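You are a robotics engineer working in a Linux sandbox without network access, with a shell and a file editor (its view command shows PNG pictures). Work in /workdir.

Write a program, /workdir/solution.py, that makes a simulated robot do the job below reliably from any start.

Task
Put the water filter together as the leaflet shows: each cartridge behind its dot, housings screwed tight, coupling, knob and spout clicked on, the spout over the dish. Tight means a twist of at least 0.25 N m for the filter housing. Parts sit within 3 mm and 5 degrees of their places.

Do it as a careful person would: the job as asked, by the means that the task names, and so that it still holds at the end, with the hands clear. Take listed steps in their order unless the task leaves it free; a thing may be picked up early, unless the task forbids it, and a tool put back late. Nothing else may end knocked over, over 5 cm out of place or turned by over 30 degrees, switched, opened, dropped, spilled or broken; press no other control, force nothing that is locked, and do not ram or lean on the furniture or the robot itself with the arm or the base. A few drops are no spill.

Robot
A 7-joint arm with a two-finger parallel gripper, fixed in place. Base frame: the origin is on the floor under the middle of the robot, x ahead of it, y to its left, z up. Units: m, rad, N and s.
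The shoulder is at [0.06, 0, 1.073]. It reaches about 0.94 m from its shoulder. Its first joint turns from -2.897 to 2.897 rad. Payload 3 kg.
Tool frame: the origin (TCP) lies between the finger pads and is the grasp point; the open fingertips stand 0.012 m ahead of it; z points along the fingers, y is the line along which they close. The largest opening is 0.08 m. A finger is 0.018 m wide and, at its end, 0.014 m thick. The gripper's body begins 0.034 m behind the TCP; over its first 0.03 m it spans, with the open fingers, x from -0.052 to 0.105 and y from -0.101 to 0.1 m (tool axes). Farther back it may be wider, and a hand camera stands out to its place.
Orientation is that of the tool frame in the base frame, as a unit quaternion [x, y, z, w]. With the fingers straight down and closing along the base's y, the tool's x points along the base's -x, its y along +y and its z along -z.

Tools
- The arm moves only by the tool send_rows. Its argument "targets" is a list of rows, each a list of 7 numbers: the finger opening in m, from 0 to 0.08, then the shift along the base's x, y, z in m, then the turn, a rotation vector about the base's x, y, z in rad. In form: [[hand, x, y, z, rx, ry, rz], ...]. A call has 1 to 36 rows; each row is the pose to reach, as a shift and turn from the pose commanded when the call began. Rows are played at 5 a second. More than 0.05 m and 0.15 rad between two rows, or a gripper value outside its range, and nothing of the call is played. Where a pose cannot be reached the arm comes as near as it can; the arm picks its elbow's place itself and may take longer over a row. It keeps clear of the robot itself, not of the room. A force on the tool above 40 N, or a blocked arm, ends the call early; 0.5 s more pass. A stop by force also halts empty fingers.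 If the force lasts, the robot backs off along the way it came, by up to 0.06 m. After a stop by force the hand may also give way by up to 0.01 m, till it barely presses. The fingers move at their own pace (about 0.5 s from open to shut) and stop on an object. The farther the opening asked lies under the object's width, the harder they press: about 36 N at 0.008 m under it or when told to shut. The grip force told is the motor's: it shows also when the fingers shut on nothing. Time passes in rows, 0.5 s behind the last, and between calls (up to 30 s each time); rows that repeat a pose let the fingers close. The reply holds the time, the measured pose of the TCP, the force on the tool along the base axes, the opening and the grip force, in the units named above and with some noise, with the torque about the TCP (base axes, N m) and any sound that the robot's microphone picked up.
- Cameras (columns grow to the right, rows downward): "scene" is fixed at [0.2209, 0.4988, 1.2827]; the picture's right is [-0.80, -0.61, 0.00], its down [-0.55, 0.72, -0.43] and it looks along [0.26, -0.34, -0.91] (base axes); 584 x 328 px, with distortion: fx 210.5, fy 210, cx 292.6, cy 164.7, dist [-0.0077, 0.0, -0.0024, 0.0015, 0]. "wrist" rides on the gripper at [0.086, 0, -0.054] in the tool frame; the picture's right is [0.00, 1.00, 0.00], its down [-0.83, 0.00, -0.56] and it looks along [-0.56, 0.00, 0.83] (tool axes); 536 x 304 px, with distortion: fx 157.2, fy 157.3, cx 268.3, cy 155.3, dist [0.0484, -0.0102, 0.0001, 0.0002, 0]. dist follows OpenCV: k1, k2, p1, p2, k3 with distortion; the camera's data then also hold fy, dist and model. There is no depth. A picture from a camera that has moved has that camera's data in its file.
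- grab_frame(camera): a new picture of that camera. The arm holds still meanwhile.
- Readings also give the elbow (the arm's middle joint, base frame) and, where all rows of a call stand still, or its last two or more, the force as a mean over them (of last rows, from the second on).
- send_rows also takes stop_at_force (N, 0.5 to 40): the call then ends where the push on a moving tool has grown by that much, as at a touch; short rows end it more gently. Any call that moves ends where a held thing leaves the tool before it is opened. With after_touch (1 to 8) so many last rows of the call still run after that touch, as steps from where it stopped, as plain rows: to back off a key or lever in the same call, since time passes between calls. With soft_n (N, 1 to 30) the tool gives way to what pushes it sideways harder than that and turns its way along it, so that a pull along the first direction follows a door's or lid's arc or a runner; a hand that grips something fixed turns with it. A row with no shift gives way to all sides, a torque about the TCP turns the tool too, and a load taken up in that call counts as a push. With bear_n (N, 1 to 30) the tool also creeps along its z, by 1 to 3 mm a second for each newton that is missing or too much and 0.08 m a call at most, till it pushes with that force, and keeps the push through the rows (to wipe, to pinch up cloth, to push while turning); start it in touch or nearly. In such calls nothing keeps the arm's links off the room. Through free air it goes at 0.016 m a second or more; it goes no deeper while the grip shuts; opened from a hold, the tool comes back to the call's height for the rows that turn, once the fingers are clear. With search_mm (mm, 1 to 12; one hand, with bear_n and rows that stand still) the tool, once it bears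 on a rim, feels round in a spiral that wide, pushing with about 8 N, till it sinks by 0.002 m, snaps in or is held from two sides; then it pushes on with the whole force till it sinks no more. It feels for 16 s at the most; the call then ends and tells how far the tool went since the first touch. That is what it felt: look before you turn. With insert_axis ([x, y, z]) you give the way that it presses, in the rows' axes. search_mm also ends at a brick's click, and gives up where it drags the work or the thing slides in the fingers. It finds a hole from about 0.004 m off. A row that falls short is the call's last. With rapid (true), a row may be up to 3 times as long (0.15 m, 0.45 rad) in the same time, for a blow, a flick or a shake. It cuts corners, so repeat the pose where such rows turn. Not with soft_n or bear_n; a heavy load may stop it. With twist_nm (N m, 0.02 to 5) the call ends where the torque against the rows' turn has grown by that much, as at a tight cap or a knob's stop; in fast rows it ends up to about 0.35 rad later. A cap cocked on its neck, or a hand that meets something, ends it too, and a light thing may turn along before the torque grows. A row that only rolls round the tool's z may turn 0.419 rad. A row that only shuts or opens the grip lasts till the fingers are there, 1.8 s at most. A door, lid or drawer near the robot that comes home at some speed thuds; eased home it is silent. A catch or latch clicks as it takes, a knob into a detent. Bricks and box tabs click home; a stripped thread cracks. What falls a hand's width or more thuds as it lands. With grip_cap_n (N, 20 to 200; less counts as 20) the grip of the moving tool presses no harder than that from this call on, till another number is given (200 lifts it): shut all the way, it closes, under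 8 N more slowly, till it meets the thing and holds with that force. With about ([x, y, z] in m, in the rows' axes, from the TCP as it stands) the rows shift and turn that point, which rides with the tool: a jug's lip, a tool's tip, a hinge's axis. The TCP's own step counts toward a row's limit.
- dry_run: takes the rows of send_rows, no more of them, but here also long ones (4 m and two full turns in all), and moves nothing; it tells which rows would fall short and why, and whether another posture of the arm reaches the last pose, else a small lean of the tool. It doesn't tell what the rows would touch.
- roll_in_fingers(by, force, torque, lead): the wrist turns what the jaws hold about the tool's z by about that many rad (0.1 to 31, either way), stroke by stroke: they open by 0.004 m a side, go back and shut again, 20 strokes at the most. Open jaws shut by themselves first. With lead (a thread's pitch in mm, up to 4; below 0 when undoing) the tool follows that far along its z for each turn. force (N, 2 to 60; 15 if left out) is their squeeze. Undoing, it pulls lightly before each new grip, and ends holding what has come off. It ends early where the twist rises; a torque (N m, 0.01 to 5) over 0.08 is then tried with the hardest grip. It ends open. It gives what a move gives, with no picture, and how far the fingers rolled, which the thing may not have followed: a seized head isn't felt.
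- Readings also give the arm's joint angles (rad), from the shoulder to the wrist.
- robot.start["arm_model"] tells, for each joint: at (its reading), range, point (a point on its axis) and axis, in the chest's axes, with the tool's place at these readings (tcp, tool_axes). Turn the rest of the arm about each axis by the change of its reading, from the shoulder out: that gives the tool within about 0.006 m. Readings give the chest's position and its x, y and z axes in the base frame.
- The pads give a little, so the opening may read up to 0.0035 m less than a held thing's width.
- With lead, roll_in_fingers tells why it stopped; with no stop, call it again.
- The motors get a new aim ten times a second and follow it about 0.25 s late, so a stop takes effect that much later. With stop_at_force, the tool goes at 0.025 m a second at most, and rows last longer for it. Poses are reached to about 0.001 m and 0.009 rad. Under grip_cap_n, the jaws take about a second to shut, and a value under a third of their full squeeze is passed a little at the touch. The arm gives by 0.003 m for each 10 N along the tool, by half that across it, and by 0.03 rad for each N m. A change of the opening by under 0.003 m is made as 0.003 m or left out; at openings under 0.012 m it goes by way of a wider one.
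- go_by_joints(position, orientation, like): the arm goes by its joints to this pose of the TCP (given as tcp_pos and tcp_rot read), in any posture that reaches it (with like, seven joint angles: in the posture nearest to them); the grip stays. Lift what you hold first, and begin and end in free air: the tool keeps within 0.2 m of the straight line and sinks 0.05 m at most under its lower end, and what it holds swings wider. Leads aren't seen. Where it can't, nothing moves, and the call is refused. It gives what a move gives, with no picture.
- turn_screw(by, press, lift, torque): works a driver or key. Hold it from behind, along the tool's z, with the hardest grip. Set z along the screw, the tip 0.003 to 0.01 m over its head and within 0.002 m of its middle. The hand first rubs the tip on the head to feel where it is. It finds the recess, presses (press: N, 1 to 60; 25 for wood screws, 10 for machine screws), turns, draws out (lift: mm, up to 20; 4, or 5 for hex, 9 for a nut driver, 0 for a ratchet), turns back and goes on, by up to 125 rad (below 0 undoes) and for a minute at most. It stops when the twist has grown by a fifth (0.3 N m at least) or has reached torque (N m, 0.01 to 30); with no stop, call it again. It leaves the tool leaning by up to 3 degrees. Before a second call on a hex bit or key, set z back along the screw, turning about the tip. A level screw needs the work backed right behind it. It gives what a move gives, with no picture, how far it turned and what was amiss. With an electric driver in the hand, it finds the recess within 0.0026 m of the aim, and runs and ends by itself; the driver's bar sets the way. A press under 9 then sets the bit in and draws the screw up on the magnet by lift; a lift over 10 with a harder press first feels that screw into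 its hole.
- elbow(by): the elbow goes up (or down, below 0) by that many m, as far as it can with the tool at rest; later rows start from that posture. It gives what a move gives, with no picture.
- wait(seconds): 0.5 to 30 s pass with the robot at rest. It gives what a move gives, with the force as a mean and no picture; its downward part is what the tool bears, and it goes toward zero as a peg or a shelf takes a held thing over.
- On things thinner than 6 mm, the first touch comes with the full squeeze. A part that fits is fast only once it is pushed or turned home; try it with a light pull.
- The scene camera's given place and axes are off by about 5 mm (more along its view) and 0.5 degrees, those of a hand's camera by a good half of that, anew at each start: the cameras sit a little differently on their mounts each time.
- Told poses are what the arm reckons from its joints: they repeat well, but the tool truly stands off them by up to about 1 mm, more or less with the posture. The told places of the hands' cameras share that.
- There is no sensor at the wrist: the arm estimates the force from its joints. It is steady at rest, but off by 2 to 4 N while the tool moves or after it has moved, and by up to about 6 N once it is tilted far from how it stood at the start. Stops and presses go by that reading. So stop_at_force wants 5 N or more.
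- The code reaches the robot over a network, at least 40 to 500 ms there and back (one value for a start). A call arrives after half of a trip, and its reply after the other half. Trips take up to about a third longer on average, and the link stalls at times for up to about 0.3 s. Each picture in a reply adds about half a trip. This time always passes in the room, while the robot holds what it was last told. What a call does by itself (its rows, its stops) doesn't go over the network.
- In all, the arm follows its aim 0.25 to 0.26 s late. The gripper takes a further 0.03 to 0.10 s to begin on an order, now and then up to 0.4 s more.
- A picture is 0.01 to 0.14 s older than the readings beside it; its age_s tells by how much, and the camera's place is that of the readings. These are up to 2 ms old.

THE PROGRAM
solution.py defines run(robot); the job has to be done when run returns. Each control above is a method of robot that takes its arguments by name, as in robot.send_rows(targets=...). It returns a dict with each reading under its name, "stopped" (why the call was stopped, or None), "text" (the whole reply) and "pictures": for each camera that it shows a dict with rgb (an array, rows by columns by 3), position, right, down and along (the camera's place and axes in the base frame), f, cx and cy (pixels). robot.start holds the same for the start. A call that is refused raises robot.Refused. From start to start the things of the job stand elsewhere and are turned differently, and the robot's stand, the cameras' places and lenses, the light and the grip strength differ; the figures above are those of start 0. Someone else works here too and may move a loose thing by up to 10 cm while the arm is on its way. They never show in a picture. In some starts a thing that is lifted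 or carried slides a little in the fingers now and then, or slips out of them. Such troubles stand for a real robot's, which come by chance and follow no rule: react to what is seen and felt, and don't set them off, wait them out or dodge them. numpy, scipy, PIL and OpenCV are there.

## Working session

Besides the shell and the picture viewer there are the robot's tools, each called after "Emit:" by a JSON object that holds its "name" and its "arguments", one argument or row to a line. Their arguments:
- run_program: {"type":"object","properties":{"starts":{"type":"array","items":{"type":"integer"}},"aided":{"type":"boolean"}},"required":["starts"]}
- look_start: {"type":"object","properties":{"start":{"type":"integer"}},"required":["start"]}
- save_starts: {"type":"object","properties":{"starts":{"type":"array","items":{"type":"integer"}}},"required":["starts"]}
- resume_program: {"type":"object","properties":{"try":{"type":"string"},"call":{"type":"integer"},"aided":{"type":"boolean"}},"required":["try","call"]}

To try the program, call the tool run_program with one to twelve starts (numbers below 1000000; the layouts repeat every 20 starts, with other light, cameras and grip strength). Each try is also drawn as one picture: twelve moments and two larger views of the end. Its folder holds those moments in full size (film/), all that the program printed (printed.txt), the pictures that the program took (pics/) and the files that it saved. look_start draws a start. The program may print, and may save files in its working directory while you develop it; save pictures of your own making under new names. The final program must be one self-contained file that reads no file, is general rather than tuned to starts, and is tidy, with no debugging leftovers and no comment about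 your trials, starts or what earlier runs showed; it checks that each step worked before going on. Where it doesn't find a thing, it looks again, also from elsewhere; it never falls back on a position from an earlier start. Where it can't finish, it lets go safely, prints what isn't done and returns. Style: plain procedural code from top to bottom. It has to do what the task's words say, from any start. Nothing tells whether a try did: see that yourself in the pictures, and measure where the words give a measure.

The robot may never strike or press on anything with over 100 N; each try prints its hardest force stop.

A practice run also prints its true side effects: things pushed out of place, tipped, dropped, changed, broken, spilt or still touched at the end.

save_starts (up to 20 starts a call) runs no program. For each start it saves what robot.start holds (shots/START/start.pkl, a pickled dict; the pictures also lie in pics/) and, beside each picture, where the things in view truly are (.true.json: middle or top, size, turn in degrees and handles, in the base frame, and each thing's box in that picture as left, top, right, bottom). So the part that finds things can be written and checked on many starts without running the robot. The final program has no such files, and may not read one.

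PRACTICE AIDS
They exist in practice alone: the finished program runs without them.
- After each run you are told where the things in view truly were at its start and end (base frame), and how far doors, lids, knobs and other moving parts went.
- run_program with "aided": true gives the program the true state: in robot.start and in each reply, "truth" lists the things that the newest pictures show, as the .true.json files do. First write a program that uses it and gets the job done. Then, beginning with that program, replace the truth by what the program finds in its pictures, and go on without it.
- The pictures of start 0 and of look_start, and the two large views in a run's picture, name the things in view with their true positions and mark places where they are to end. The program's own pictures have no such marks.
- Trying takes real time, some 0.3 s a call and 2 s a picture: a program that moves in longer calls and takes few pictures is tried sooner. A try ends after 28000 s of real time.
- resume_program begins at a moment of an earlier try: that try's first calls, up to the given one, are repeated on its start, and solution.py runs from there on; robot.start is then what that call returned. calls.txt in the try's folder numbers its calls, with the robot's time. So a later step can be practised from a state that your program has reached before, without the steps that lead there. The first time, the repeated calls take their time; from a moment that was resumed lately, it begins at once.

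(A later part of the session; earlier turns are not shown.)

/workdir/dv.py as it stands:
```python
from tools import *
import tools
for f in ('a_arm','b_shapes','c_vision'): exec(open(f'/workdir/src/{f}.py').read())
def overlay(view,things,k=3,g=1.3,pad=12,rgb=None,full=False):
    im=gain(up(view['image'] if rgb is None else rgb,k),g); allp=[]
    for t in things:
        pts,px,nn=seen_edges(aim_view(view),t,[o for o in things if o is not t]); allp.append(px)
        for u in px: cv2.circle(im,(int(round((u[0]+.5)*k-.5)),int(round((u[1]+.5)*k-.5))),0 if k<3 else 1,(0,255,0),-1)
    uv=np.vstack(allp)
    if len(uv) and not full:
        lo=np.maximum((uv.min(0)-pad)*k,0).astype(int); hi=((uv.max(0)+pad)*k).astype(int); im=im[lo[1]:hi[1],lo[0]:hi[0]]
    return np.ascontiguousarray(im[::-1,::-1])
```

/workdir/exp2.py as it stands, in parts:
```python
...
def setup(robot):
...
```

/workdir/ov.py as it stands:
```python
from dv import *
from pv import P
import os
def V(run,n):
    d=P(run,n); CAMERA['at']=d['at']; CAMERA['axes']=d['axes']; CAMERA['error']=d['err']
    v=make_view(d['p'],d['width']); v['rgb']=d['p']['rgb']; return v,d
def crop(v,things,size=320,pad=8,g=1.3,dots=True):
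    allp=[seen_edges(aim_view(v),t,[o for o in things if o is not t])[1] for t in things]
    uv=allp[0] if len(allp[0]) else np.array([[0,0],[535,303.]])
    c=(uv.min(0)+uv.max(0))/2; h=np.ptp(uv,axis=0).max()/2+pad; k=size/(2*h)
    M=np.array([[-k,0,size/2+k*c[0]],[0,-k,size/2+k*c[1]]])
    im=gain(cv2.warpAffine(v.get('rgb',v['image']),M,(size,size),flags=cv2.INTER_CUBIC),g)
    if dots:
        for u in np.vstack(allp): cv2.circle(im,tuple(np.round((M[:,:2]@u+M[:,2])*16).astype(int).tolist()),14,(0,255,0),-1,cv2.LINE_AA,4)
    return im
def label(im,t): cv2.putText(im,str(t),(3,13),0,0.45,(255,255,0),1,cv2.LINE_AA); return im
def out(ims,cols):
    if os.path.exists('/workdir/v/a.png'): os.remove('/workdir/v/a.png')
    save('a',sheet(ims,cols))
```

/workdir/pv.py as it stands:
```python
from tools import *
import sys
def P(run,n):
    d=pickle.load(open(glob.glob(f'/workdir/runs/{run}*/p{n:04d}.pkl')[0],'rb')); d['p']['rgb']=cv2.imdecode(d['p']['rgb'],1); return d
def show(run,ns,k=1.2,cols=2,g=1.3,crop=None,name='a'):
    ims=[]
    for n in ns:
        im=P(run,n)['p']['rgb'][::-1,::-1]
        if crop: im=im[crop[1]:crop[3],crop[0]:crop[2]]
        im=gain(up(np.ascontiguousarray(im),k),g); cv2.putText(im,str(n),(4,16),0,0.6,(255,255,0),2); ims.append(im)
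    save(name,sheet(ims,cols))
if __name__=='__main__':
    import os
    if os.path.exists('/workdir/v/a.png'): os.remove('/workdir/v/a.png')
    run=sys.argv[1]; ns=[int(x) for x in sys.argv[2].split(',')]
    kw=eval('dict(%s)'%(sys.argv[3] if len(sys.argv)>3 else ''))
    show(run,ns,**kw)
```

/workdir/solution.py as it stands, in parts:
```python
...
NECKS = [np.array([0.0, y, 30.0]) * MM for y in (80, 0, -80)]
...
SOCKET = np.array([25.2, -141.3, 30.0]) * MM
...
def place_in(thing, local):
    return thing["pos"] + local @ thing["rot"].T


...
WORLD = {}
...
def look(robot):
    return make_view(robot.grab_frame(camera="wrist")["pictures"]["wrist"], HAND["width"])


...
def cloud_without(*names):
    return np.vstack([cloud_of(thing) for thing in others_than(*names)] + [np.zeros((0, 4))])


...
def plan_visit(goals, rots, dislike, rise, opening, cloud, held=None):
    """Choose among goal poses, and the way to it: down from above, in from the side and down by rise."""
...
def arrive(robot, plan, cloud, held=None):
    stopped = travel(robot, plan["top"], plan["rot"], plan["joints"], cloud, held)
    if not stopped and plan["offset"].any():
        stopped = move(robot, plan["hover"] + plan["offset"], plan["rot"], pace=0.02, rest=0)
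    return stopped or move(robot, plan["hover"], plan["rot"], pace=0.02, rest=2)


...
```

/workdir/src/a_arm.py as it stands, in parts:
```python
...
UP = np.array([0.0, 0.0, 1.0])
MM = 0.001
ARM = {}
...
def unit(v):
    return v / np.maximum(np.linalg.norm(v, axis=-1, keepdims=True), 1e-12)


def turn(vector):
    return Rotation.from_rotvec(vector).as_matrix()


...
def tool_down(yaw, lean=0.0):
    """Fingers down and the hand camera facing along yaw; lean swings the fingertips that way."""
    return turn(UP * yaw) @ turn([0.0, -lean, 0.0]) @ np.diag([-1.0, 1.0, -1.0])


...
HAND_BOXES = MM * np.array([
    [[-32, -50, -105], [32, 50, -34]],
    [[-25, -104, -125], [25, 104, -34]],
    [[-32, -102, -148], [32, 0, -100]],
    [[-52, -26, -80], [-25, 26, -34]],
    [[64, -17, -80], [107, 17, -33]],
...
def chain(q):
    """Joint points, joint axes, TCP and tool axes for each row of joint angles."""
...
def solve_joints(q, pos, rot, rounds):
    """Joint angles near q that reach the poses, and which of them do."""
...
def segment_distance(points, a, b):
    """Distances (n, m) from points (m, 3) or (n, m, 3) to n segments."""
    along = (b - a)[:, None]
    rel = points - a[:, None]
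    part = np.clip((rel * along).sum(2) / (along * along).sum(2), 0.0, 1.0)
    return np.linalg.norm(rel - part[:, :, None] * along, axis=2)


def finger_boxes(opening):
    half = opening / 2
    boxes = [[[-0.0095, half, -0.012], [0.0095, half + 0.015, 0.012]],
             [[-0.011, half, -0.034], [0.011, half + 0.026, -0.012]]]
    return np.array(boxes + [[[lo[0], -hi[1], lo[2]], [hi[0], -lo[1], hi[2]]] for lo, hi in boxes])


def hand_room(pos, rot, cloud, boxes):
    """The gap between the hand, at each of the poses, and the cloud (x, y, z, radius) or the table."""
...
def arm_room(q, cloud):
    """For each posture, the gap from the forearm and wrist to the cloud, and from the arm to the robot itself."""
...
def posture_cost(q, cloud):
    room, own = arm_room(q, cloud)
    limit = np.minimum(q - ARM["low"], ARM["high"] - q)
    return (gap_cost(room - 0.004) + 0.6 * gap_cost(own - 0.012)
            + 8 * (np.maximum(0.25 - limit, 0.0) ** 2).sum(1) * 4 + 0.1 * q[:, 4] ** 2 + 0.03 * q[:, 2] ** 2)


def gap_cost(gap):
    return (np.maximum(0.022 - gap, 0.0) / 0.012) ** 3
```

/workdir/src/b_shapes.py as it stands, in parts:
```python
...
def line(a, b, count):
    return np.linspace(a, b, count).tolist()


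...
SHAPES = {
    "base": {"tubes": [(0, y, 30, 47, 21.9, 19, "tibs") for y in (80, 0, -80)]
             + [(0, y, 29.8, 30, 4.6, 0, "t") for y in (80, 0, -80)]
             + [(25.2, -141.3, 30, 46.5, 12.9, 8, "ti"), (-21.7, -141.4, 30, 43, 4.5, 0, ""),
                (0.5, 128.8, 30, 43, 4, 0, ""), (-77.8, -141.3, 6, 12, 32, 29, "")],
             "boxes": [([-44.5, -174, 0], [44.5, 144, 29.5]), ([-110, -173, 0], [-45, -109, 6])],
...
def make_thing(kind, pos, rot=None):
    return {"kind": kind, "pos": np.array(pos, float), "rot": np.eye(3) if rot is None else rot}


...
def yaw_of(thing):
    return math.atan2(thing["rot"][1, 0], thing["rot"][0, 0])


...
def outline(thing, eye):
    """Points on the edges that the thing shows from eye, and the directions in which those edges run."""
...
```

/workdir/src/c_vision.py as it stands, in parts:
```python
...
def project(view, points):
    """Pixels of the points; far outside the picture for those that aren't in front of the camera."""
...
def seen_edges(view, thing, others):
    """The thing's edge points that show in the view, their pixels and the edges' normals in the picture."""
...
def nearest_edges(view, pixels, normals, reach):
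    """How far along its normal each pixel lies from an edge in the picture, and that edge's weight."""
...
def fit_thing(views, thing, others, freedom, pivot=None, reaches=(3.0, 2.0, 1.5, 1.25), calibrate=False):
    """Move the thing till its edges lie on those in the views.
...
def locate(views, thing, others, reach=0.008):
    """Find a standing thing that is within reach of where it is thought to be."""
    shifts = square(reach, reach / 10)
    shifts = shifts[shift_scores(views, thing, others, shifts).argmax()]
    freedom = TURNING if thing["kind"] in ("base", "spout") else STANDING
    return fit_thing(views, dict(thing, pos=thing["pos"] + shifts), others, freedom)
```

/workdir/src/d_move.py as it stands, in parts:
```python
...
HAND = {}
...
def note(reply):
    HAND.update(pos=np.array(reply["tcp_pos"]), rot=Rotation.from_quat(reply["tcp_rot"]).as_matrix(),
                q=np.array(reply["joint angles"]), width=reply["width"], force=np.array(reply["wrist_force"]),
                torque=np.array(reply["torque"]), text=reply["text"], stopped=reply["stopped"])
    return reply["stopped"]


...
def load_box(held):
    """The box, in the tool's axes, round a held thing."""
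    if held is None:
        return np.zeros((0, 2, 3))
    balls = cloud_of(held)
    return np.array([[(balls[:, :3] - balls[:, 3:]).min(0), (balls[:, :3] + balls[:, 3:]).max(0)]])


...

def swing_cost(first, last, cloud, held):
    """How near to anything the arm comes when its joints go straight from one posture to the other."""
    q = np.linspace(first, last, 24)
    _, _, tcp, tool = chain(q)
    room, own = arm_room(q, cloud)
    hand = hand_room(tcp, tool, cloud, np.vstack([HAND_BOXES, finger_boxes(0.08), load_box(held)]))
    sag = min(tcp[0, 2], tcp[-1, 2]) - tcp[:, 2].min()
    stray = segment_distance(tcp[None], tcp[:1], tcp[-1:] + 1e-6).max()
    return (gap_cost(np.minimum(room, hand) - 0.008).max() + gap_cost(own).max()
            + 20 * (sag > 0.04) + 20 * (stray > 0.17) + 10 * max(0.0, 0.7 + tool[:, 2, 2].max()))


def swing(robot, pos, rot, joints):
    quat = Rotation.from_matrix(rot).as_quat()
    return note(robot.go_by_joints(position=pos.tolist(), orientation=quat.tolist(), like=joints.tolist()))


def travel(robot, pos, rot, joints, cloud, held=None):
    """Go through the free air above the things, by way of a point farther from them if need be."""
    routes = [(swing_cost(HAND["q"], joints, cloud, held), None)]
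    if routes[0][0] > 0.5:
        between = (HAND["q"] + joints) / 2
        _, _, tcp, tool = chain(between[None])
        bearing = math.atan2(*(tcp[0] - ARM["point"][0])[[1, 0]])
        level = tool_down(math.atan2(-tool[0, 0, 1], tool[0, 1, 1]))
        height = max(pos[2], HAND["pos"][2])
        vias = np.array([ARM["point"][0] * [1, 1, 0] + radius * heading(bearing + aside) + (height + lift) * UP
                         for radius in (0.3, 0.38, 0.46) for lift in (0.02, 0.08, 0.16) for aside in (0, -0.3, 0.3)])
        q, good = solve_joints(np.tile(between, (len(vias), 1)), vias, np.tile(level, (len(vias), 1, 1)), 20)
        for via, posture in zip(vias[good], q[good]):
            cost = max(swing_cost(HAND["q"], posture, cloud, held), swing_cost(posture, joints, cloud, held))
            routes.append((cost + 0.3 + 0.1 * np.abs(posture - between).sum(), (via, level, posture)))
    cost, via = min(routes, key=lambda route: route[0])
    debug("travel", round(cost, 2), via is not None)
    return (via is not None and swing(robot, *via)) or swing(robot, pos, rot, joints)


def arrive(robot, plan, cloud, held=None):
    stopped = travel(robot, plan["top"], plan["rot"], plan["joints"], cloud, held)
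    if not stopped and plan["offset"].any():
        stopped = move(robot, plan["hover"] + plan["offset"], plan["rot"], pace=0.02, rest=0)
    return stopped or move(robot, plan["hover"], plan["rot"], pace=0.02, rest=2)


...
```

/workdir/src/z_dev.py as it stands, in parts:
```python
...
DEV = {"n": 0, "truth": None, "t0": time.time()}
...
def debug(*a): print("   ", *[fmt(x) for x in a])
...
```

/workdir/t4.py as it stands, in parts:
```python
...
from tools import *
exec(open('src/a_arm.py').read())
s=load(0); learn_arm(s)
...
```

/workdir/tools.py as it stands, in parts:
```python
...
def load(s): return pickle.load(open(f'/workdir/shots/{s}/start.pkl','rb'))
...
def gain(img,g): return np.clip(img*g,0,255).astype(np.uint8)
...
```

View /workdir/v/a.png

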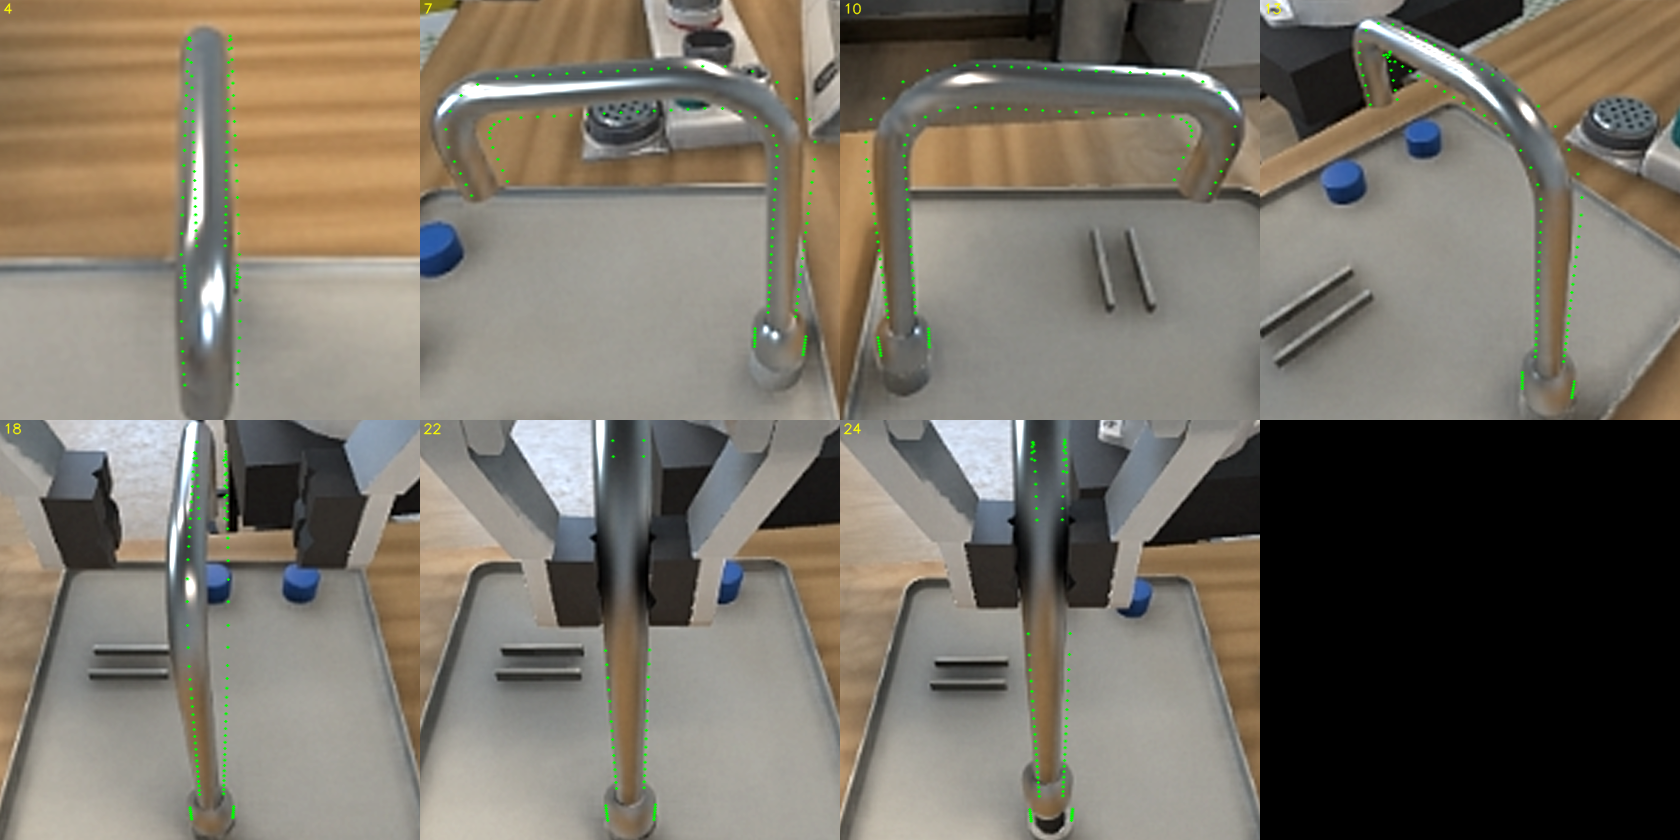

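```bash
cd /workdir; python - <<'E'
s=open('src/d_move.py').read()
a=s.index('def swing_cost'); b=s.index('def arrive')
s=s[:a]+'''def swing_cost(first, last, cloud, held):
    """How near to anything the arm comes, and how far the hand strays, when the joints go straight."""
    q = np.linspace(first, last, 6 + int(np.abs(last - first).max() / 0.1))
    _, _, tcp, tool = chain(q)
    room, own = arm_room(q, cloud)
    hand = hand_room(tcp, tool, cloud, np.vstack([HAND_BOXES, finger_boxes(0.08), load_box(held)]))
    near = gap_cost(np.minimum(room, hand) - 0.008) + gap_cost(own)
    sag = min(tcp[0, 2], tcp[-1, 2]) - tcp[:, 2].min()
    stray = segment_distance(tcp[None], tcp[:1], tcp[-1:] + 1e-6).max()
    tilt = np.arccos(np.clip(-tool[:, 2, 2], -1, 1))
    return (near.max() - max(near[0], near[-1]) + 100 * max(0.0, sag - 0.025) + 30 * max(0.0, stray - 0.13)
            + 5 * max(0.0, tilt.max() - max(tilt[0], tilt[-1]) - 0.35))


def route(first, last, cloud, held, splits=3):
    """Postures by which the arm gets from first to last through free air, and the cost of the worst leg."""
    direct = swing_cost(first, last, cloud, held)
    if direct < 0.4 or not splits:
        return [last], direct
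    between = (first + last) / 2
    _, _, tcp, tool = chain(np.array([first, last, between]))
    out = (tcp - ARM["point"][0]) * [1, 1, 0]
    reach, height = np.linalg.norm(out[:2], axis=1).mean(), tcp[:2, 2].max()
    ways = [unit(unit(out[0]) + unit(out[1])), unit(out[2])]
    vias = np.array([ARM["point"][0] * [1, 1, 0] + (reach + more) * way + (height + lift) * UP
                     for way in ways for more in (0.0, -0.07, 0.07, 0.15) for lift in (0.0, 0.05, 0.13)])
    level = tool_down(math.atan2(-tool[2, 0, 1], tool[2, 1, 1]), np.arcsin(tool[:2, 2, 0]).mean() * -1)
    q, good = solve_joints(np.tile(between, (len(vias), 1)), vias, np.tile(level, (len(vias), 1, 1)), 20)
    if not good.any():
        return [last], direct
    q = q[good]
    own = (posture_cost(q, cloud) + 0.3 * np.abs(q - between).sum(1)
           + gap_cost(hand_room(vias[good], chain(q)[3], cloud, np.vstack([HAND_BOXES, finger_boxes(0.08), load_box(held)])) - 0.008))
    shortlist = np.argsort(own)[:8]
    best = min(shortlist, key=lambda i: own[i] + swing_cost(first, q[i], cloud, held) + swing_cost(q[i], last, cloud, held))
    (there, cost), (on, more) = route(first, q[best], cloud, held, splits - 1), route(q[best], last, cloud, held, splits - 1)
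    return (there + on, max(cost, more)) if max(cost, more) < direct else ([last], direct)


def travel(robot, pos, rot, joints, cloud, held=None):
    """Go by the joints through the free air above the things."""
    stations, cost = route(HAND["q"], joints, cloud, held)
    debug("travel", round(cost, 2), len(stations))
    _, _, places, turns = chain(np.array(stations))
    places[-1], turns[-1] = pos, rot
    for place, axes, posture in zip(places, turns, stations):
        quat = Rotation.from_matrix(axes).as_quat()
        if note(robot.go_by_joints(position=place.tolist(), orientation=quat.tolist(), like=posture.tolist())):
            return HAND["stopped"]


'''+s[b:]
open('src/d_move.py','w').write(s)
s=open('src/a_arm.py').read()
s=s.replace("+ 0.1 * q[:, 4] ** 2 + 0.03 * q[:, 2] ** 2)","+ 0.3 * q[:, 4] ** 2 + 0.1 * q[:, 2] ** 2)")
open('src/a_arm.py','w').write(s)
E
cat > fitshape.py <<'E'
from ov import *
from scipy.optimize import least_squares
def fitshape(items, kind, shape, prm, free, reaches=(4,3,2,1.5,1.25), prior=0.03):
    """items: list of (view, posefn(prm)->thing, others)"""
    prm=dict(prm)
    for reach in reaches:
        SHAPES[kind]=shape(prm); obs=[]
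        for v,pose,others in items:
            t=pose(prm); pts,ways=outline(t,v['eye']); p2,px,nn=seen_edges(v,t,others)
            if len(p2)<5: continue
            idx=np.array([np.abs(pts-p).sum(1).argmin() for p in p2])
            off,w=nearest_edges(v,px,nn,reach)
            J=[]
            for k in free:
                q=dict(prm); q[k]+=1e-3; SHAPES[kind]=shape(q); p3=outline(pose(q),v['eye'])[0]
                if len(p3)!=len(pts): q[k]-=2e-3; SHAPES[kind]=shape(q); p3=2*pts-outline(pose(q),v['eye'])[0]
                J.append(((project(v,p3[idx])-px)*nn).sum(1)/1e-3)
            SHAPES[kind]=shape(prm); obs.append((np.array(J).T,off,w))
        J=np.vstack([o[0] for o in obs]); off=np.concatenate([o[1] for o in obs]); w=np.concatenate([o[2] for o in obs]); J=np.clip(J,-30,30); st=np.zeros(len(free))
        for _ in range(8):
            tr=w/(1+((off-J@st)/(0.35*reach))**2)**1.5
            st=np.linalg.solve(J.T@(J*tr[:,None])+prior*np.eye(len(free)),J.T@(tr*off))
        for k,s in zip(free,st): prm[k]+=s
    SHAPES[kind]=shape(prm); r=off-J@st
    print(kind,'n',len(r),'share %.2f'%((abs(r)<.7)&(w>.1)).mean(),{k:round(float(prm[k]),2) for k in free})
    return prm
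E
python - <<'E'
from fitshape import *
VS=[V('020',n) for n in (4,7,10,13,18)]
sp=VS[0][1]['world']['spout']; print(sp['pos'],yaw_of(sp))
def pose(q): return make_thing('spout',sp['pos']+np.array([q['x'],q['y'],0])*MM, turn(UP*(yaw_of(sp)+q['a']/100))@turn([q['rx']/100,q['ry']/100,0]))
def shape(q):
    P=[[0,0,42],[0,0,q['z1']],[q['x2'],0,q['z2']],[q['x3'],0,q['z3']],[q['x4'],0,q['z3']+q['dz']],[q['x5'],0,q['z5']],[q['x6'],0,q['z6']],[q['x6']+q['dx'],0,128]]
    N=[20,4,4,12,4,4,4]
    return {"tubes":[(0,0,14,33,q['rc'],0,'s')],"wires":[(np.array(line(a,b,n+1)),q['r']) for a,b,n in zip(P,P[1:],N)]}
prm=dict(x=0,y=0,a=0,rx=0,ry=-7.5,z1=141,x2=-8,z2=159,x3=-26,z3=167,x4=-88,dz=0,x5=-100,z5=162,x6=-105,z6=150,dx=0,rc=12,r=6)
prm=fitshape([(v,pose,[]) for v,d in VS],'spout',shape,prm,list(prm),reaches=(6,5,4,3,2,2,1.5,1.25))
out([label(crop(v,[pose(prm)],size=420),'') for v,d in VS],3)
E
```

```text
[ 0.50531782 -0.19014322  0.725     ] -0.08726646259971647
spout n 590 share 0.61 {'x': 0.38, 'y': 0.83, 'a': -1.04, 'rx': 0.63, 'ry': -7.91, 'z1': 142.77, 'x2': -9.67, 'z2': 159.21, 'x3': -26.27, 'z3': 167.51, 'x4': -84.52, 'dz': 0.54, 'x5': -95.52, 'z5': 163.2, 'x6': -104.18, 'z6': 154.23, 'dx': -0.66, 'rc': 11.93, 'r': 5.96}
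```

View /workdir/v/a.png

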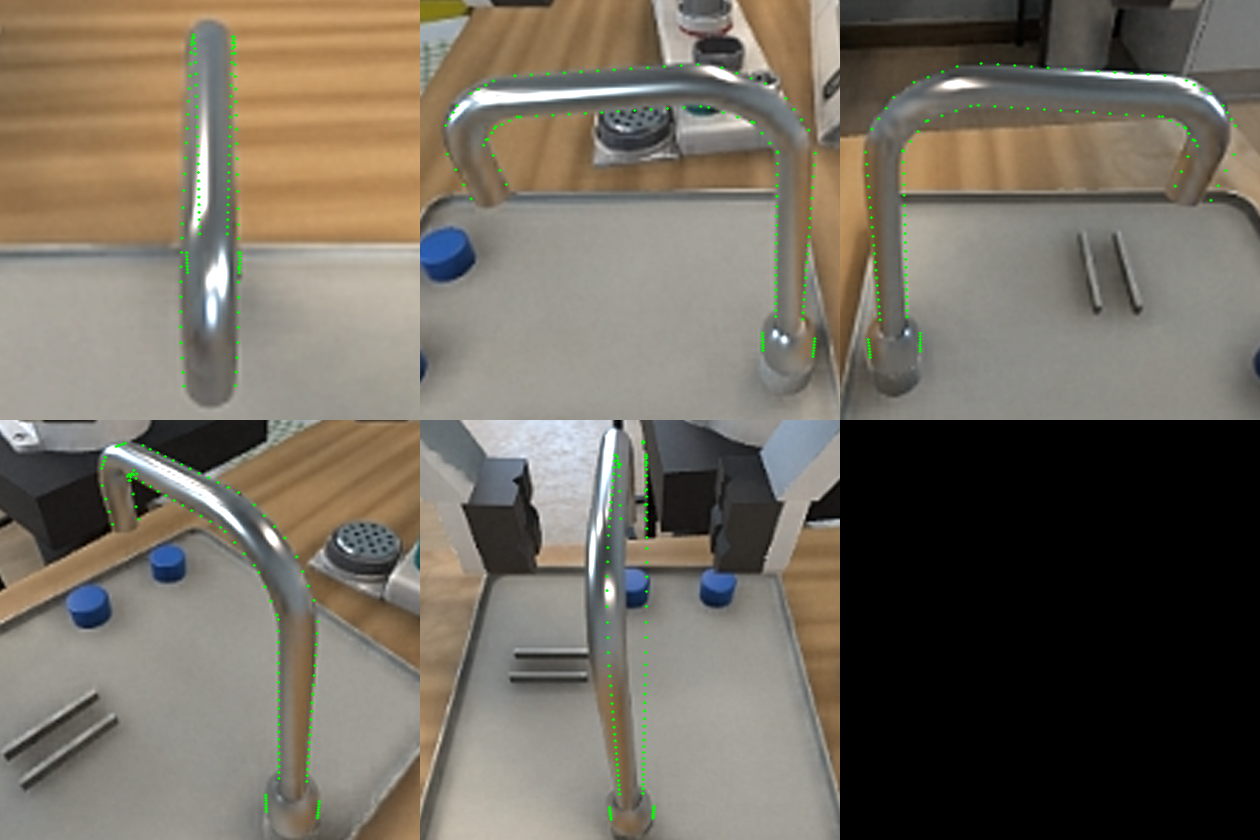

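```bash
cd /workdir; python - <<'E'
from fitshape import *
VS=[V('020',n) for n in (4,7,10,13)]
sp=VS[0][1]['world']['spout']
def pose(q): return make_thing('spout',sp['pos']+np.array([q['x'],q['y'],0])*MM, turn(UP*(yaw_of(sp)+q['a']/100))@turn([q['rx']/100,q['ry']/100,0]))
def shape(q):
    P=[[0,0,42],[0,0,q['z1']],[q['x2'],0,q['z2']],[q['x3'],0,q['z3']],[q['x4'],0,q['z3']+q['dz']],[q['x5'],0,q['z5']],[q['x6'],0,q['z6']],[q['x6']+q['dx'],0,134]]
    N=[20,4,4,12,4,4,4]
    return {"tubes":[(0,0,14,33,q['rc'],0,'s')],"wires":[(np.array(line(a,b,n+1)),q['r']) for a,b,n in zip(P,P[1:],N)]}
prm=dict(x=0,y=0,a=0,rx=0,ry=-7.5,z1=141,x2=-8,z2=159,x3=-26,z3=167,x4=-88,dz=0,x5=-100,z5=162,x6=-105,z6=150,dx=0,rc=12,r=6)
for vs in (VS,VS[1:],VS[1:3]):
    p=fitshape([(v,pose,[]) for v,d in vs],'spout',shape,prm,list(prm),reaches=(6,5,4,3,2,2,1.5,1.25))
p=fitshape([(v,pose,[]) for v,d in VS],'spout',shape,prm,list(prm),reaches=(6,5,4,3,2,2,1.5,1.25))
for n in (4,7,10,13,18):
    v,d=V('020',n); fitshape([(v,pose,[])],'spout',shape,p,['rx','ry','a'],reaches=(9,7,5,4,3,2,1.5),prior=1)
E
cat > body.py <<'E'
def near(kind, y): return min((n for n in WORLD if kind in n), key=lambda n: abs(WORLD[n]["pos"][1] - y))
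def run(robot):
    robot = setup(robot); HAND["opening"] = 0.0; DEV["strict"] = 1
    b = WORLD["base"]
    WORLD[near("seal", 0.467)]["pos"] = place_in(b, NECKS[1]); WORLD["carbon"]["pos"] = place_in(b, NECKS[1]); WORLD[near("cap", -0.243)]["pos"] = place_in(b, NECKS[1] + 0.092 * UP)
    WORLD[near("housing", 0.376)]["pos"] = place_in(b, NECKS[1] + 0.004 * UP)
    del WORLD["spout"]; cloud = cloud_without()
    r0 = HAND["rot"] @ np.array([[1, 0, 0], [0, -1, 0], [0, 0, -1.0]])
    held = make_thing("spout", [0, 0, 0.145], np.array([[1, 0, 0], [0, -1, 0], [0, 0, -1.0]])); HAND["held"] = held
    look(robot)
    rot = b["rot"] @ held["rot"].T; goal = place_in(b, SOCKET) - rot @ held["pos"]
    plan = plan_visit(goal[None], rot[None], np.zeros(1), 0.025, 0.02, cloud, held)
    debug("plan", plan["cost"], plan["offset"], plan["final"], plan["joints"])
    arrive(robot, plan, cloud, held); look(robot); tr("spout")
E
cat src/[a-d]_*.py src/z_dev.py consts.py exp2.py body.py > solution.py
```

```text
spout n 472 share 0.69 {'x': 0.46, 'y': 0.54, 'a': -0.81, 'rx': 0.18, 'ry': -8.08, 'z1': 141.36, 'x2': -9.4, 'z2': 159.16, 'x3': -27.5, 'z3': 167.67, 'x4': -86.6, 'dz': -0.01, 'x5': -99.84, 'z5': 159.7, 'x6': -104.3, 'z6': 147.81, 'dx': -1.01, 'rc': 11.93, 'r': 5.98}
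spout n 354 share 0.73 {'x': 0.46, 'y': 0.35, 'a': 1.28, 'rx': -0.28, 'ry': -8.14, 'z1': 140.58, 'x2': -9.21, 'z2': 159.07, 'x3': -25.88, 'z3': 167.47, 'x4': -86.38, 'dz': 0.96, 'x5': -99.12, 'z5': 160.08, 'x6': -102.71, 'z6': 150.28, 'dx': 0.11, 'rc': 11.97, 'r': 5.94}
spout n 236 share 0.76 {'x': 0.51, 'y': 2.21, 'a': 4.62, 'rx': -1.57, 'ry': -7.37, 'z1': 145.37, 'x2': -7.39, 'z2': 156.47, 'x3': -35.04, 'z3': 168.82, 'x4': -87.59, 'dz': -1.18, 'x5': -99.93, 'z5': 159.9, 'x6': -103.76, 'z6': 149.7, 'dx': 0.03, 'rc': 12.0, 'r': 5.88}
spout n 472 share 0.69 {'x': 0.46, 'y': 0.54, 'a': -0.81, 'rx': 0.18, 'ry': -8.08, 'z1': 141.36, 'x2': -9.4, 'z2': 159.16, 'x3': -27.5, 'z3': 167.67, 'x4': -86.6, 'dz': -0.01, 'x5': -99.84, 'z5': 159.7, 'x6': -104.3, 'z6': 147.81, 'dx': -1.01, 'rc': 11.93, 'r': 5.98}
spout n 118 share 0.68 {'rx': -0.4, 'ry': -7.69, 'a': -0.04}
spout n 118 share 0.81 {'rx': 0.41, 'ry': -8.2, 'a': -1.5}
spout n 118 share 0.80 {'rx': -1.48, 'ry': -7.09, 'a': 3.36}
spout n 118 share 0.85 {'rx': -0.0, 'ry': -8.24, 'a': 0.0}
spout n 118 share 0.60 {'rx': 5.26, 'ry': -7.47, 'a': -7.38}
```

Emit:
{"name": "resume_program", "arguments": {
  "try": "020_start0",
  "call": 260
}}

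```text
start 0: the program crashed; ended at 533 s after 5 calls; force stops 0; side effects: filter spout is still touched; picture: runs/021_start0/film.png
truly, at the start (base frame, m): water filter base middle [0.464, 0.142, 0.744], turned -86.0 degrees; housing seal middle [0.297, 0.552, 0.734], turned -2.0 degrees; sediment cartridge middle [0.371, 0.384, 0.775], turned -2.0 degrees; cartridge cap middle [0.318, -0.104, 0.733], turned -5.0 degrees; housing seal middle [0.294, 0.467, 0.734], turned -2.0 degrees; carbon cartridge middle [0.376, 0.544, 0.775], turned -2.0 degrees; cartridge cap middle [0.312, -0.174, 0.733], turned -5.0 degrees; housing seal middle [0.291, 0.382, 0.734], turned -2.0 degrees; ceramic cartridge middle [0.374, 0.464, 0.775], turned -2.0 degrees; cartridge cap middle [0.306, -0.243, 0.733], turned -5.0 degrees; drip dish middle [0.392, -0.12, 0.733], turned -5.0 degrees; drip grille middle [0.382, -0.24, 0.736], turned -5.0 degrees; filter housing middle [0.457, 0.546, 0.79], turned -2.0 degrees; filter housing middle [0.453, 0.461, 0.79], turned -2.0 degrees; filter housing middle [0.45, 0.376, 0.79], turned -2.0 degrees; inlet coupling middle [0.471, -0.112, 0.738], turned -5.0 degrees
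truly, at the end (base frame, m): water filter base middle [0.465, 0.142, 0.744], turned -87.0 degrees; housing seal middle [0.297, 0.552, 0.734], turned -2.0 degrees; sediment cartridge middle [0.371, 0.384, 0.775], turned -2.0 degrees; cartridge cap middle [0.318, -0.104, 0.733], turned -5.0 degrees; housing seal middle [0.497, 0.157, 0.752], turned -29.0 degrees; carbon cartridge middle [0.497, 0.157, 0.801], turned 4.0 degrees; cartridge cap middle [0.312, -0.174, 0.733], turned -5.0 degrees; housing seal middle [0.291, 0.382, 0.734], turned -2.0 degrees; ceramic cartridge middle [0.374, 0.464, 0.775], turned -2.0 degrees; cartridge cap middle [0.498, 0.157, 0.851], turned 17.0 degrees; drip dish middle [0.427, 0.012, 0.737], turned 44.0 degrees; drip grille middle [0.428, 0.012, 0.746], turned -105.0 degrees; filter housing middle [0.457, 0.546, 0.79], turned -2.0 degrees; filter housing middle [0.453, 0.461, 0.79], turned -2.0 degrees; filter housing middle [0.496, 0.157, 0.82], turned 132.0 degrees; inlet coupling middle [0.489, 0.287, 0.764], turned 88.0 degrees
#1 look
    plan 5.934e-09 [0.0, 0.0, 0.0] [0.041, 0.0784, -0.0001, 2.4963, 0.0001, 0.567, -3.1646] [0.041, -0.1994, -0.0001, 2.363, -0.0, 0.978, -3.1645]
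    travel 0 2
#2 go_by  t527 p[0.6748, -0.1019, 1.0999] F[-1.9, 0.4, -3.8] T[-0.01, -0.19, -0.15] w0.0118 q[-1.1, 0.4, 1.1, 1.7, -0.4, 1.2, -3.1] stops so far: 2, the hardest at 58 N
#3 go_by  t530 p[0.5306, 0.0191, 1.0467] F[-1.1, 0.6, -3.3] T[-0.01, -0.24, 0.01] w0.0118 q[0.1, -0.2, -0.0, 2.4, -0.0, 1.0, -3.2] stops so far: 2, the hardest at 58 N
#4 send_  t532 p[0.5305, 0.0196, 0.9192] F[-1.7, 1.8, -1.5] T[-0.14, -0.3, 0.11] w0.0118 q mean force: [-1.42, 1.38, -2.59] | stops so far: 2, the hardest at 58 N
#5 look
Traceback (most recent call last):
  File "solution.py", line 807, in run
    arrive(robot, plan, cloud, held); look(robot); tr("spout")
                                                   ~~^^^^^^^^^
  File "solution.py", line 735, in tr
    debug("truth", [(t["name"][-7:], t["centre"], t["yaw"], t["tilt"]) for t in DEV["truth"] if any(n in t["name"] for n in names) and (np.hypot(*(np.array(t["centre"]) - HAND["pos"])[:2]) < 0.06 or "base" in t["name"])])
                                                                                ~~~^^^^^^^^^
TypeError: 'NoneType' object is not iterable
```

```bash
cd /workdir; tail -3 runs/021_start0/calls.txt; python - <<'E'
from fitshape import *
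P_=[[0,0,42],[0,0,141],[-9.3,0,159],[-27,0,167.6],[-86.5,0,167.6],[-99.6,0,160],[-104,0,148],[-104,0,132]]; N=[20,4,4,12,4,4,4]
SHAPES['spout']={"tubes":[(0,0,16,36,12,0,'s')],"wires":[(np.array(line(a,b,n+1)),6) for a,b,n in zip(P_,P_[1:],N)]}
ims=[]
for n in (1,5):
    v,d=V('021',n); h=d['held']; t=make_thing('spout',v['tcp']+v['tool']@h['pos'],v['tool']@h['rot'])
    F=np.zeros((6,2)); F[3,0]=F[4,1]=0.05
    t2,sh=fit_thing([v],t,[],F,pivot=v['tcp'],reaches=(5,3,2,1.5)); print(sh,(t2['pos']-t['pos'])*1e3,t2['pos'],t2['rot'][:,2])
    b,sh=locate([v],d['world']['base'],[t2]+[o for k,o in d['world'].items() if k!='base'],0.004); print(sh,b['pos'],np.degrees(yaw_of(b)),place_in(b,SOCKET))
    ims.append(crop(v,[t2,b],size=500,pad=20))
out(ims,2)
E
```

```text
263 529.7 s go_by_joints
264 532.4 s send_rows
265 532.8 s grab_frame
0.64 [ 0.47095741 -2.58922631  0.06863383] [ 0.50353735 -0.19208966  0.90490582] [-0.05814785  0.02498813  0.99798322]
0.5445859872611465 [0.49584751 0.15791285 0.72      ] 3.466595401413204 [0.52954533 0.01839516 0.75      ]
0.7 [ 0.32426997 -2.94486277  0.02951892] [0.52934454 0.01782252 0.77461434] [0.00314325 0.02052406 0.99977246]
0.601063829787234 [0.49621641 0.1584363  0.72      ] 3.5234599912936875 [0.53005268 0.01895212 0.75      ]
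```

View /workdir/v/a.png

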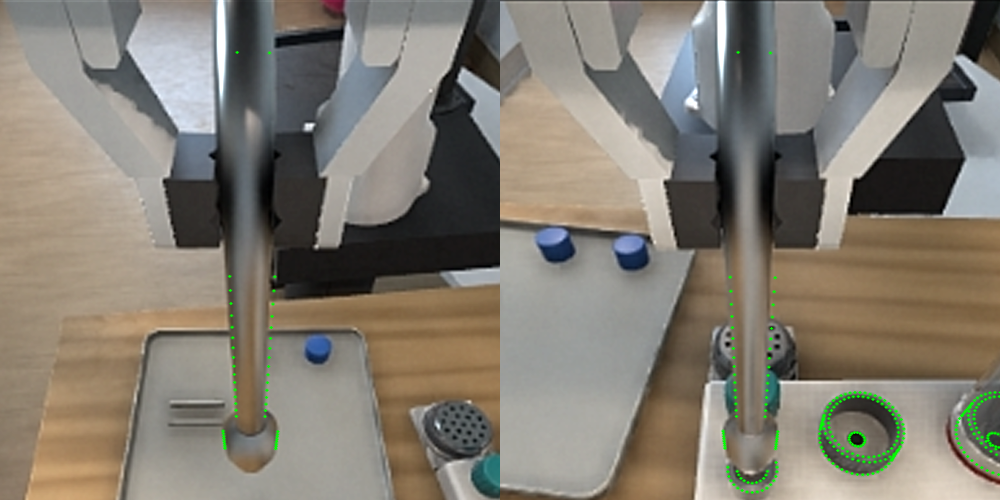

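```bash
cd /workdir; python - <<'E'
from fitshape import *
ims=[]
for run,n in (('020',7),('020',10),('020',13),('020',22),('020',24),('021',1),('021',5)):
    v,d=V(run,n); h=d.get('held'); t=d['world'].get('spout') if n!=24 else None
    if t is None: t=make_thing('spout',v['tcp']+v['tool']@h['pos'],v['tool']@h['rot'])
    if n==24: t['pos']=v['tcp']-t['rot'][:,2]*0.145
    c=project(v,place_in(t,0.02*UP)); k=7; size=330
    M=np.array([[-k,0,size/2+k*c[0]],[0,-k,size/2+k*c[1]]])
    ims.append(label(gain(cv2.warpAffine(v['rgb'],M,(size,size),flags=cv2.INTER_CUBIC),1.3),n))
out(ims,4)
E
```

```text
(no output)
```

View /workdir/v/a.png

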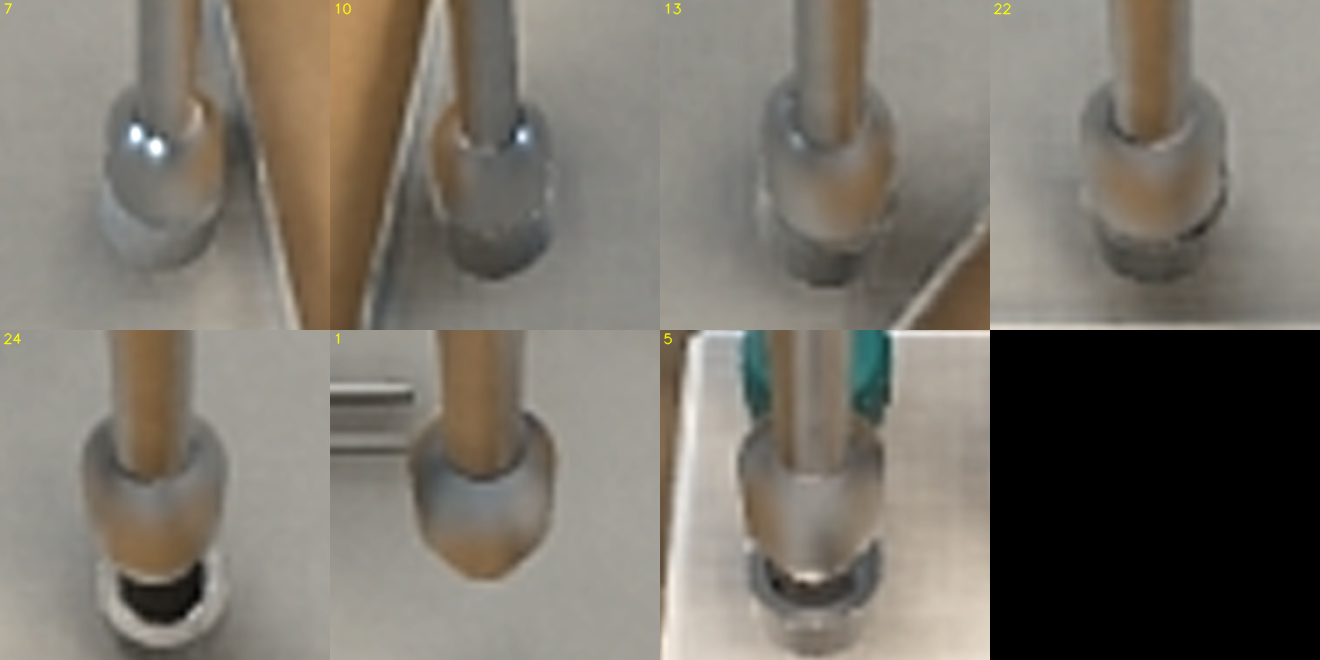

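```bash
cd /workdir; python - <<'E'
import glob,pickle,numpy as np
from pv import P
from scipy.spatial.transform import Rotation
for run in sorted(glob.glob('runs/0*')):
    fs=sorted(glob.glob(run+'/p*.pkl'))
    if not fs: continue
    o=[]
    for f in fs:
        d=pickle.load(open(f,'rb'))
        if 'at' not in d: o.append('hx'); continue
        p=d['p']; told=np.array([p['right'],p['down'],p['along']]).T; tool=told@d['axes'].T; tcp=p['position']-tool@d['at']
        w=d['world']; k=min((k for k in w if 'tray' not in k),key=lambda k:np.hypot(*(w[k]['pos']-tcp)[:2]))
        o.append('%d:%s%s'%(int(f[-8:-4]),('H'+d['held']['kind'][:4]) if d.get('held') else k[:4],'%.0f'%((tcp[2]-.72)*1e3)))
    print(run[5:8],' '.join(o) if 'hx' not in o else 'hx x%d'%len(o))
E
ls runs/003_start0 runs/004_start0 runs/005_start0| head -70 | tr '\n' ' '
```

```text
006 5:dish54 9:dish24 15:Hdish37 17:Hdish37 20:Hdish31 23:dish50 30:knob51 34:knob21 40:Hknob65 42:Hknob65 51:Hknob45 54:knob62 61:coup54 65:coup21 71:Hcoup65 73:Hcoup65 82:Hcoup47 85:coup63 92:gril56 96:gril26 102:Hgril44 104:Hgril44 107:Hgril40 110:gril59 116:seal54 120:seal25 125:Hseal64 127:Hseal65 130:Hseal43 133:base62 139:carb127 143:carb84 148:Hcarb132 150:Hcarb133 153:Hcarb109 156:base129 162:cap 88 166:cap 89 173:Hcap220 175:Hcap220 184:Hcap121 187:knob141
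008 hx x7
009 hx x6
010 4:seal53 8:seal22 13:Hseal62 15:Hseal62 17:Hseal62
011 2:base61 4:base60 6:base80 11:carb128 15:carb84 20:Hcarb132 22:Hcarb133 24:Hcarb110 27:base127 35:cap 49 39:cap 25
012 hx x9
013 2:base47 4:base66 9:carb128 13:carb84 18:Hcarb132 20:Hcarb132 22:Hcarb132 24:Hcarb109 27:base127 33:cap 83 37:cap 83 41:Hcap83 43:Hcap83 45:Hcap83 52:Hcap94 55:base114 61:hous156 65:hous125 70:Hhous271 72:Hhous271 74:Hhous271
014 hx x15
016 4:carb129 8:carb77 13:Hcarb125 15:Hcarb125 17:Hcarb103 20:base120 26:cap 49 30:cap 19 35:Hcap152 37:Hcap152 39:Hcap152 46:Hcap137 49:base153 55:hous156 59:hous126 64:Hhous271 66:Hhous271 68:Hhous270
017 3:base135 6:base135 13:hous162 17:hous132 22:Hhous277 24:Hhous277 26:Hhous277 29:Hhous188 31:Hhous170
018 hx x4
020 4:cap 250 7:spou220 10:spou220 13:spou221 18:spou200 20:spou150 22:spou150 24:Hspou180
021 1:Hspou330 5:Hspou200
runs/003_start0: calls.txt film film.png pics printed.txt s000_leaf.pkl s001_leaf.pkl s002_leaf.pkl s003_base.pkl s004_base.pkl s005_base.pkl s006_base.pkl s007_big.pkl s008_big.pkl s009_small.pkl s010_small.pkl s011_scene.pkl solution.py  runs/004_start0: calls.txt film film.png pics printed.txt s000_leaf.pkl s001_leaf.pkl s002_leaf.pkl s003_leaf.pkl s004_leaf.pkl s005_leaf.pkl s006_base.pkl s007_base.pkl s008_base.pkl s009_basetop.pkl s010_basetop.pkl s011_baseside.pkl s012_baseside.pkl s013_small.pkl s014_small.pkl s015_small.pkl s016_small.pkl s017_small.pkl s018_small.pkl s019_small.pkl s020_big.pkl s021_big.pkl s022_big.pkl s023_big.pkl solution.py  runs/005_start0: calls.txt film film.png pics printed.txt s000_hand.pkl s001_hand.pkl s002_hand.pkl s003_hand.pkl s004_hand.pkl s005_hand.pkl s006_small.pkl s007_small.pkl s008_small.pkl s009_small.pkl s010_small.pkl s011_small.pkl 
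```

```bash
cd /workdir; python - <<'E'
from fitshape import *
ims=[]
for run,n,k in (('006',5,'dish'),('006',30,'knob'),('006',61,'coupling'),('006',92,'grille'),('006',116,'seal'),('016',4,'carbon'),('016',26,'cap'),('016',55,'housing'),('017',22,None),('006',40,None),('006',71,None),('016',35,None)):
    v,d=V(run,n); w=d['world']
    if k: t=min((t for t in w.values() if t['kind']==k),key=lambda t:np.hypot(*(t['pos']-v['tcp'])[:2]))
    else: h=d['held']; t=make_thing(h['kind'],v['tcp']+v['tool']@h['pos'],v['tool']@h['rot'])
    ims.append(label(crop(v,[t],size=400,dots=False,pad=14),t['kind']))
out(ims,4)
E
```

```text
(no output)
```

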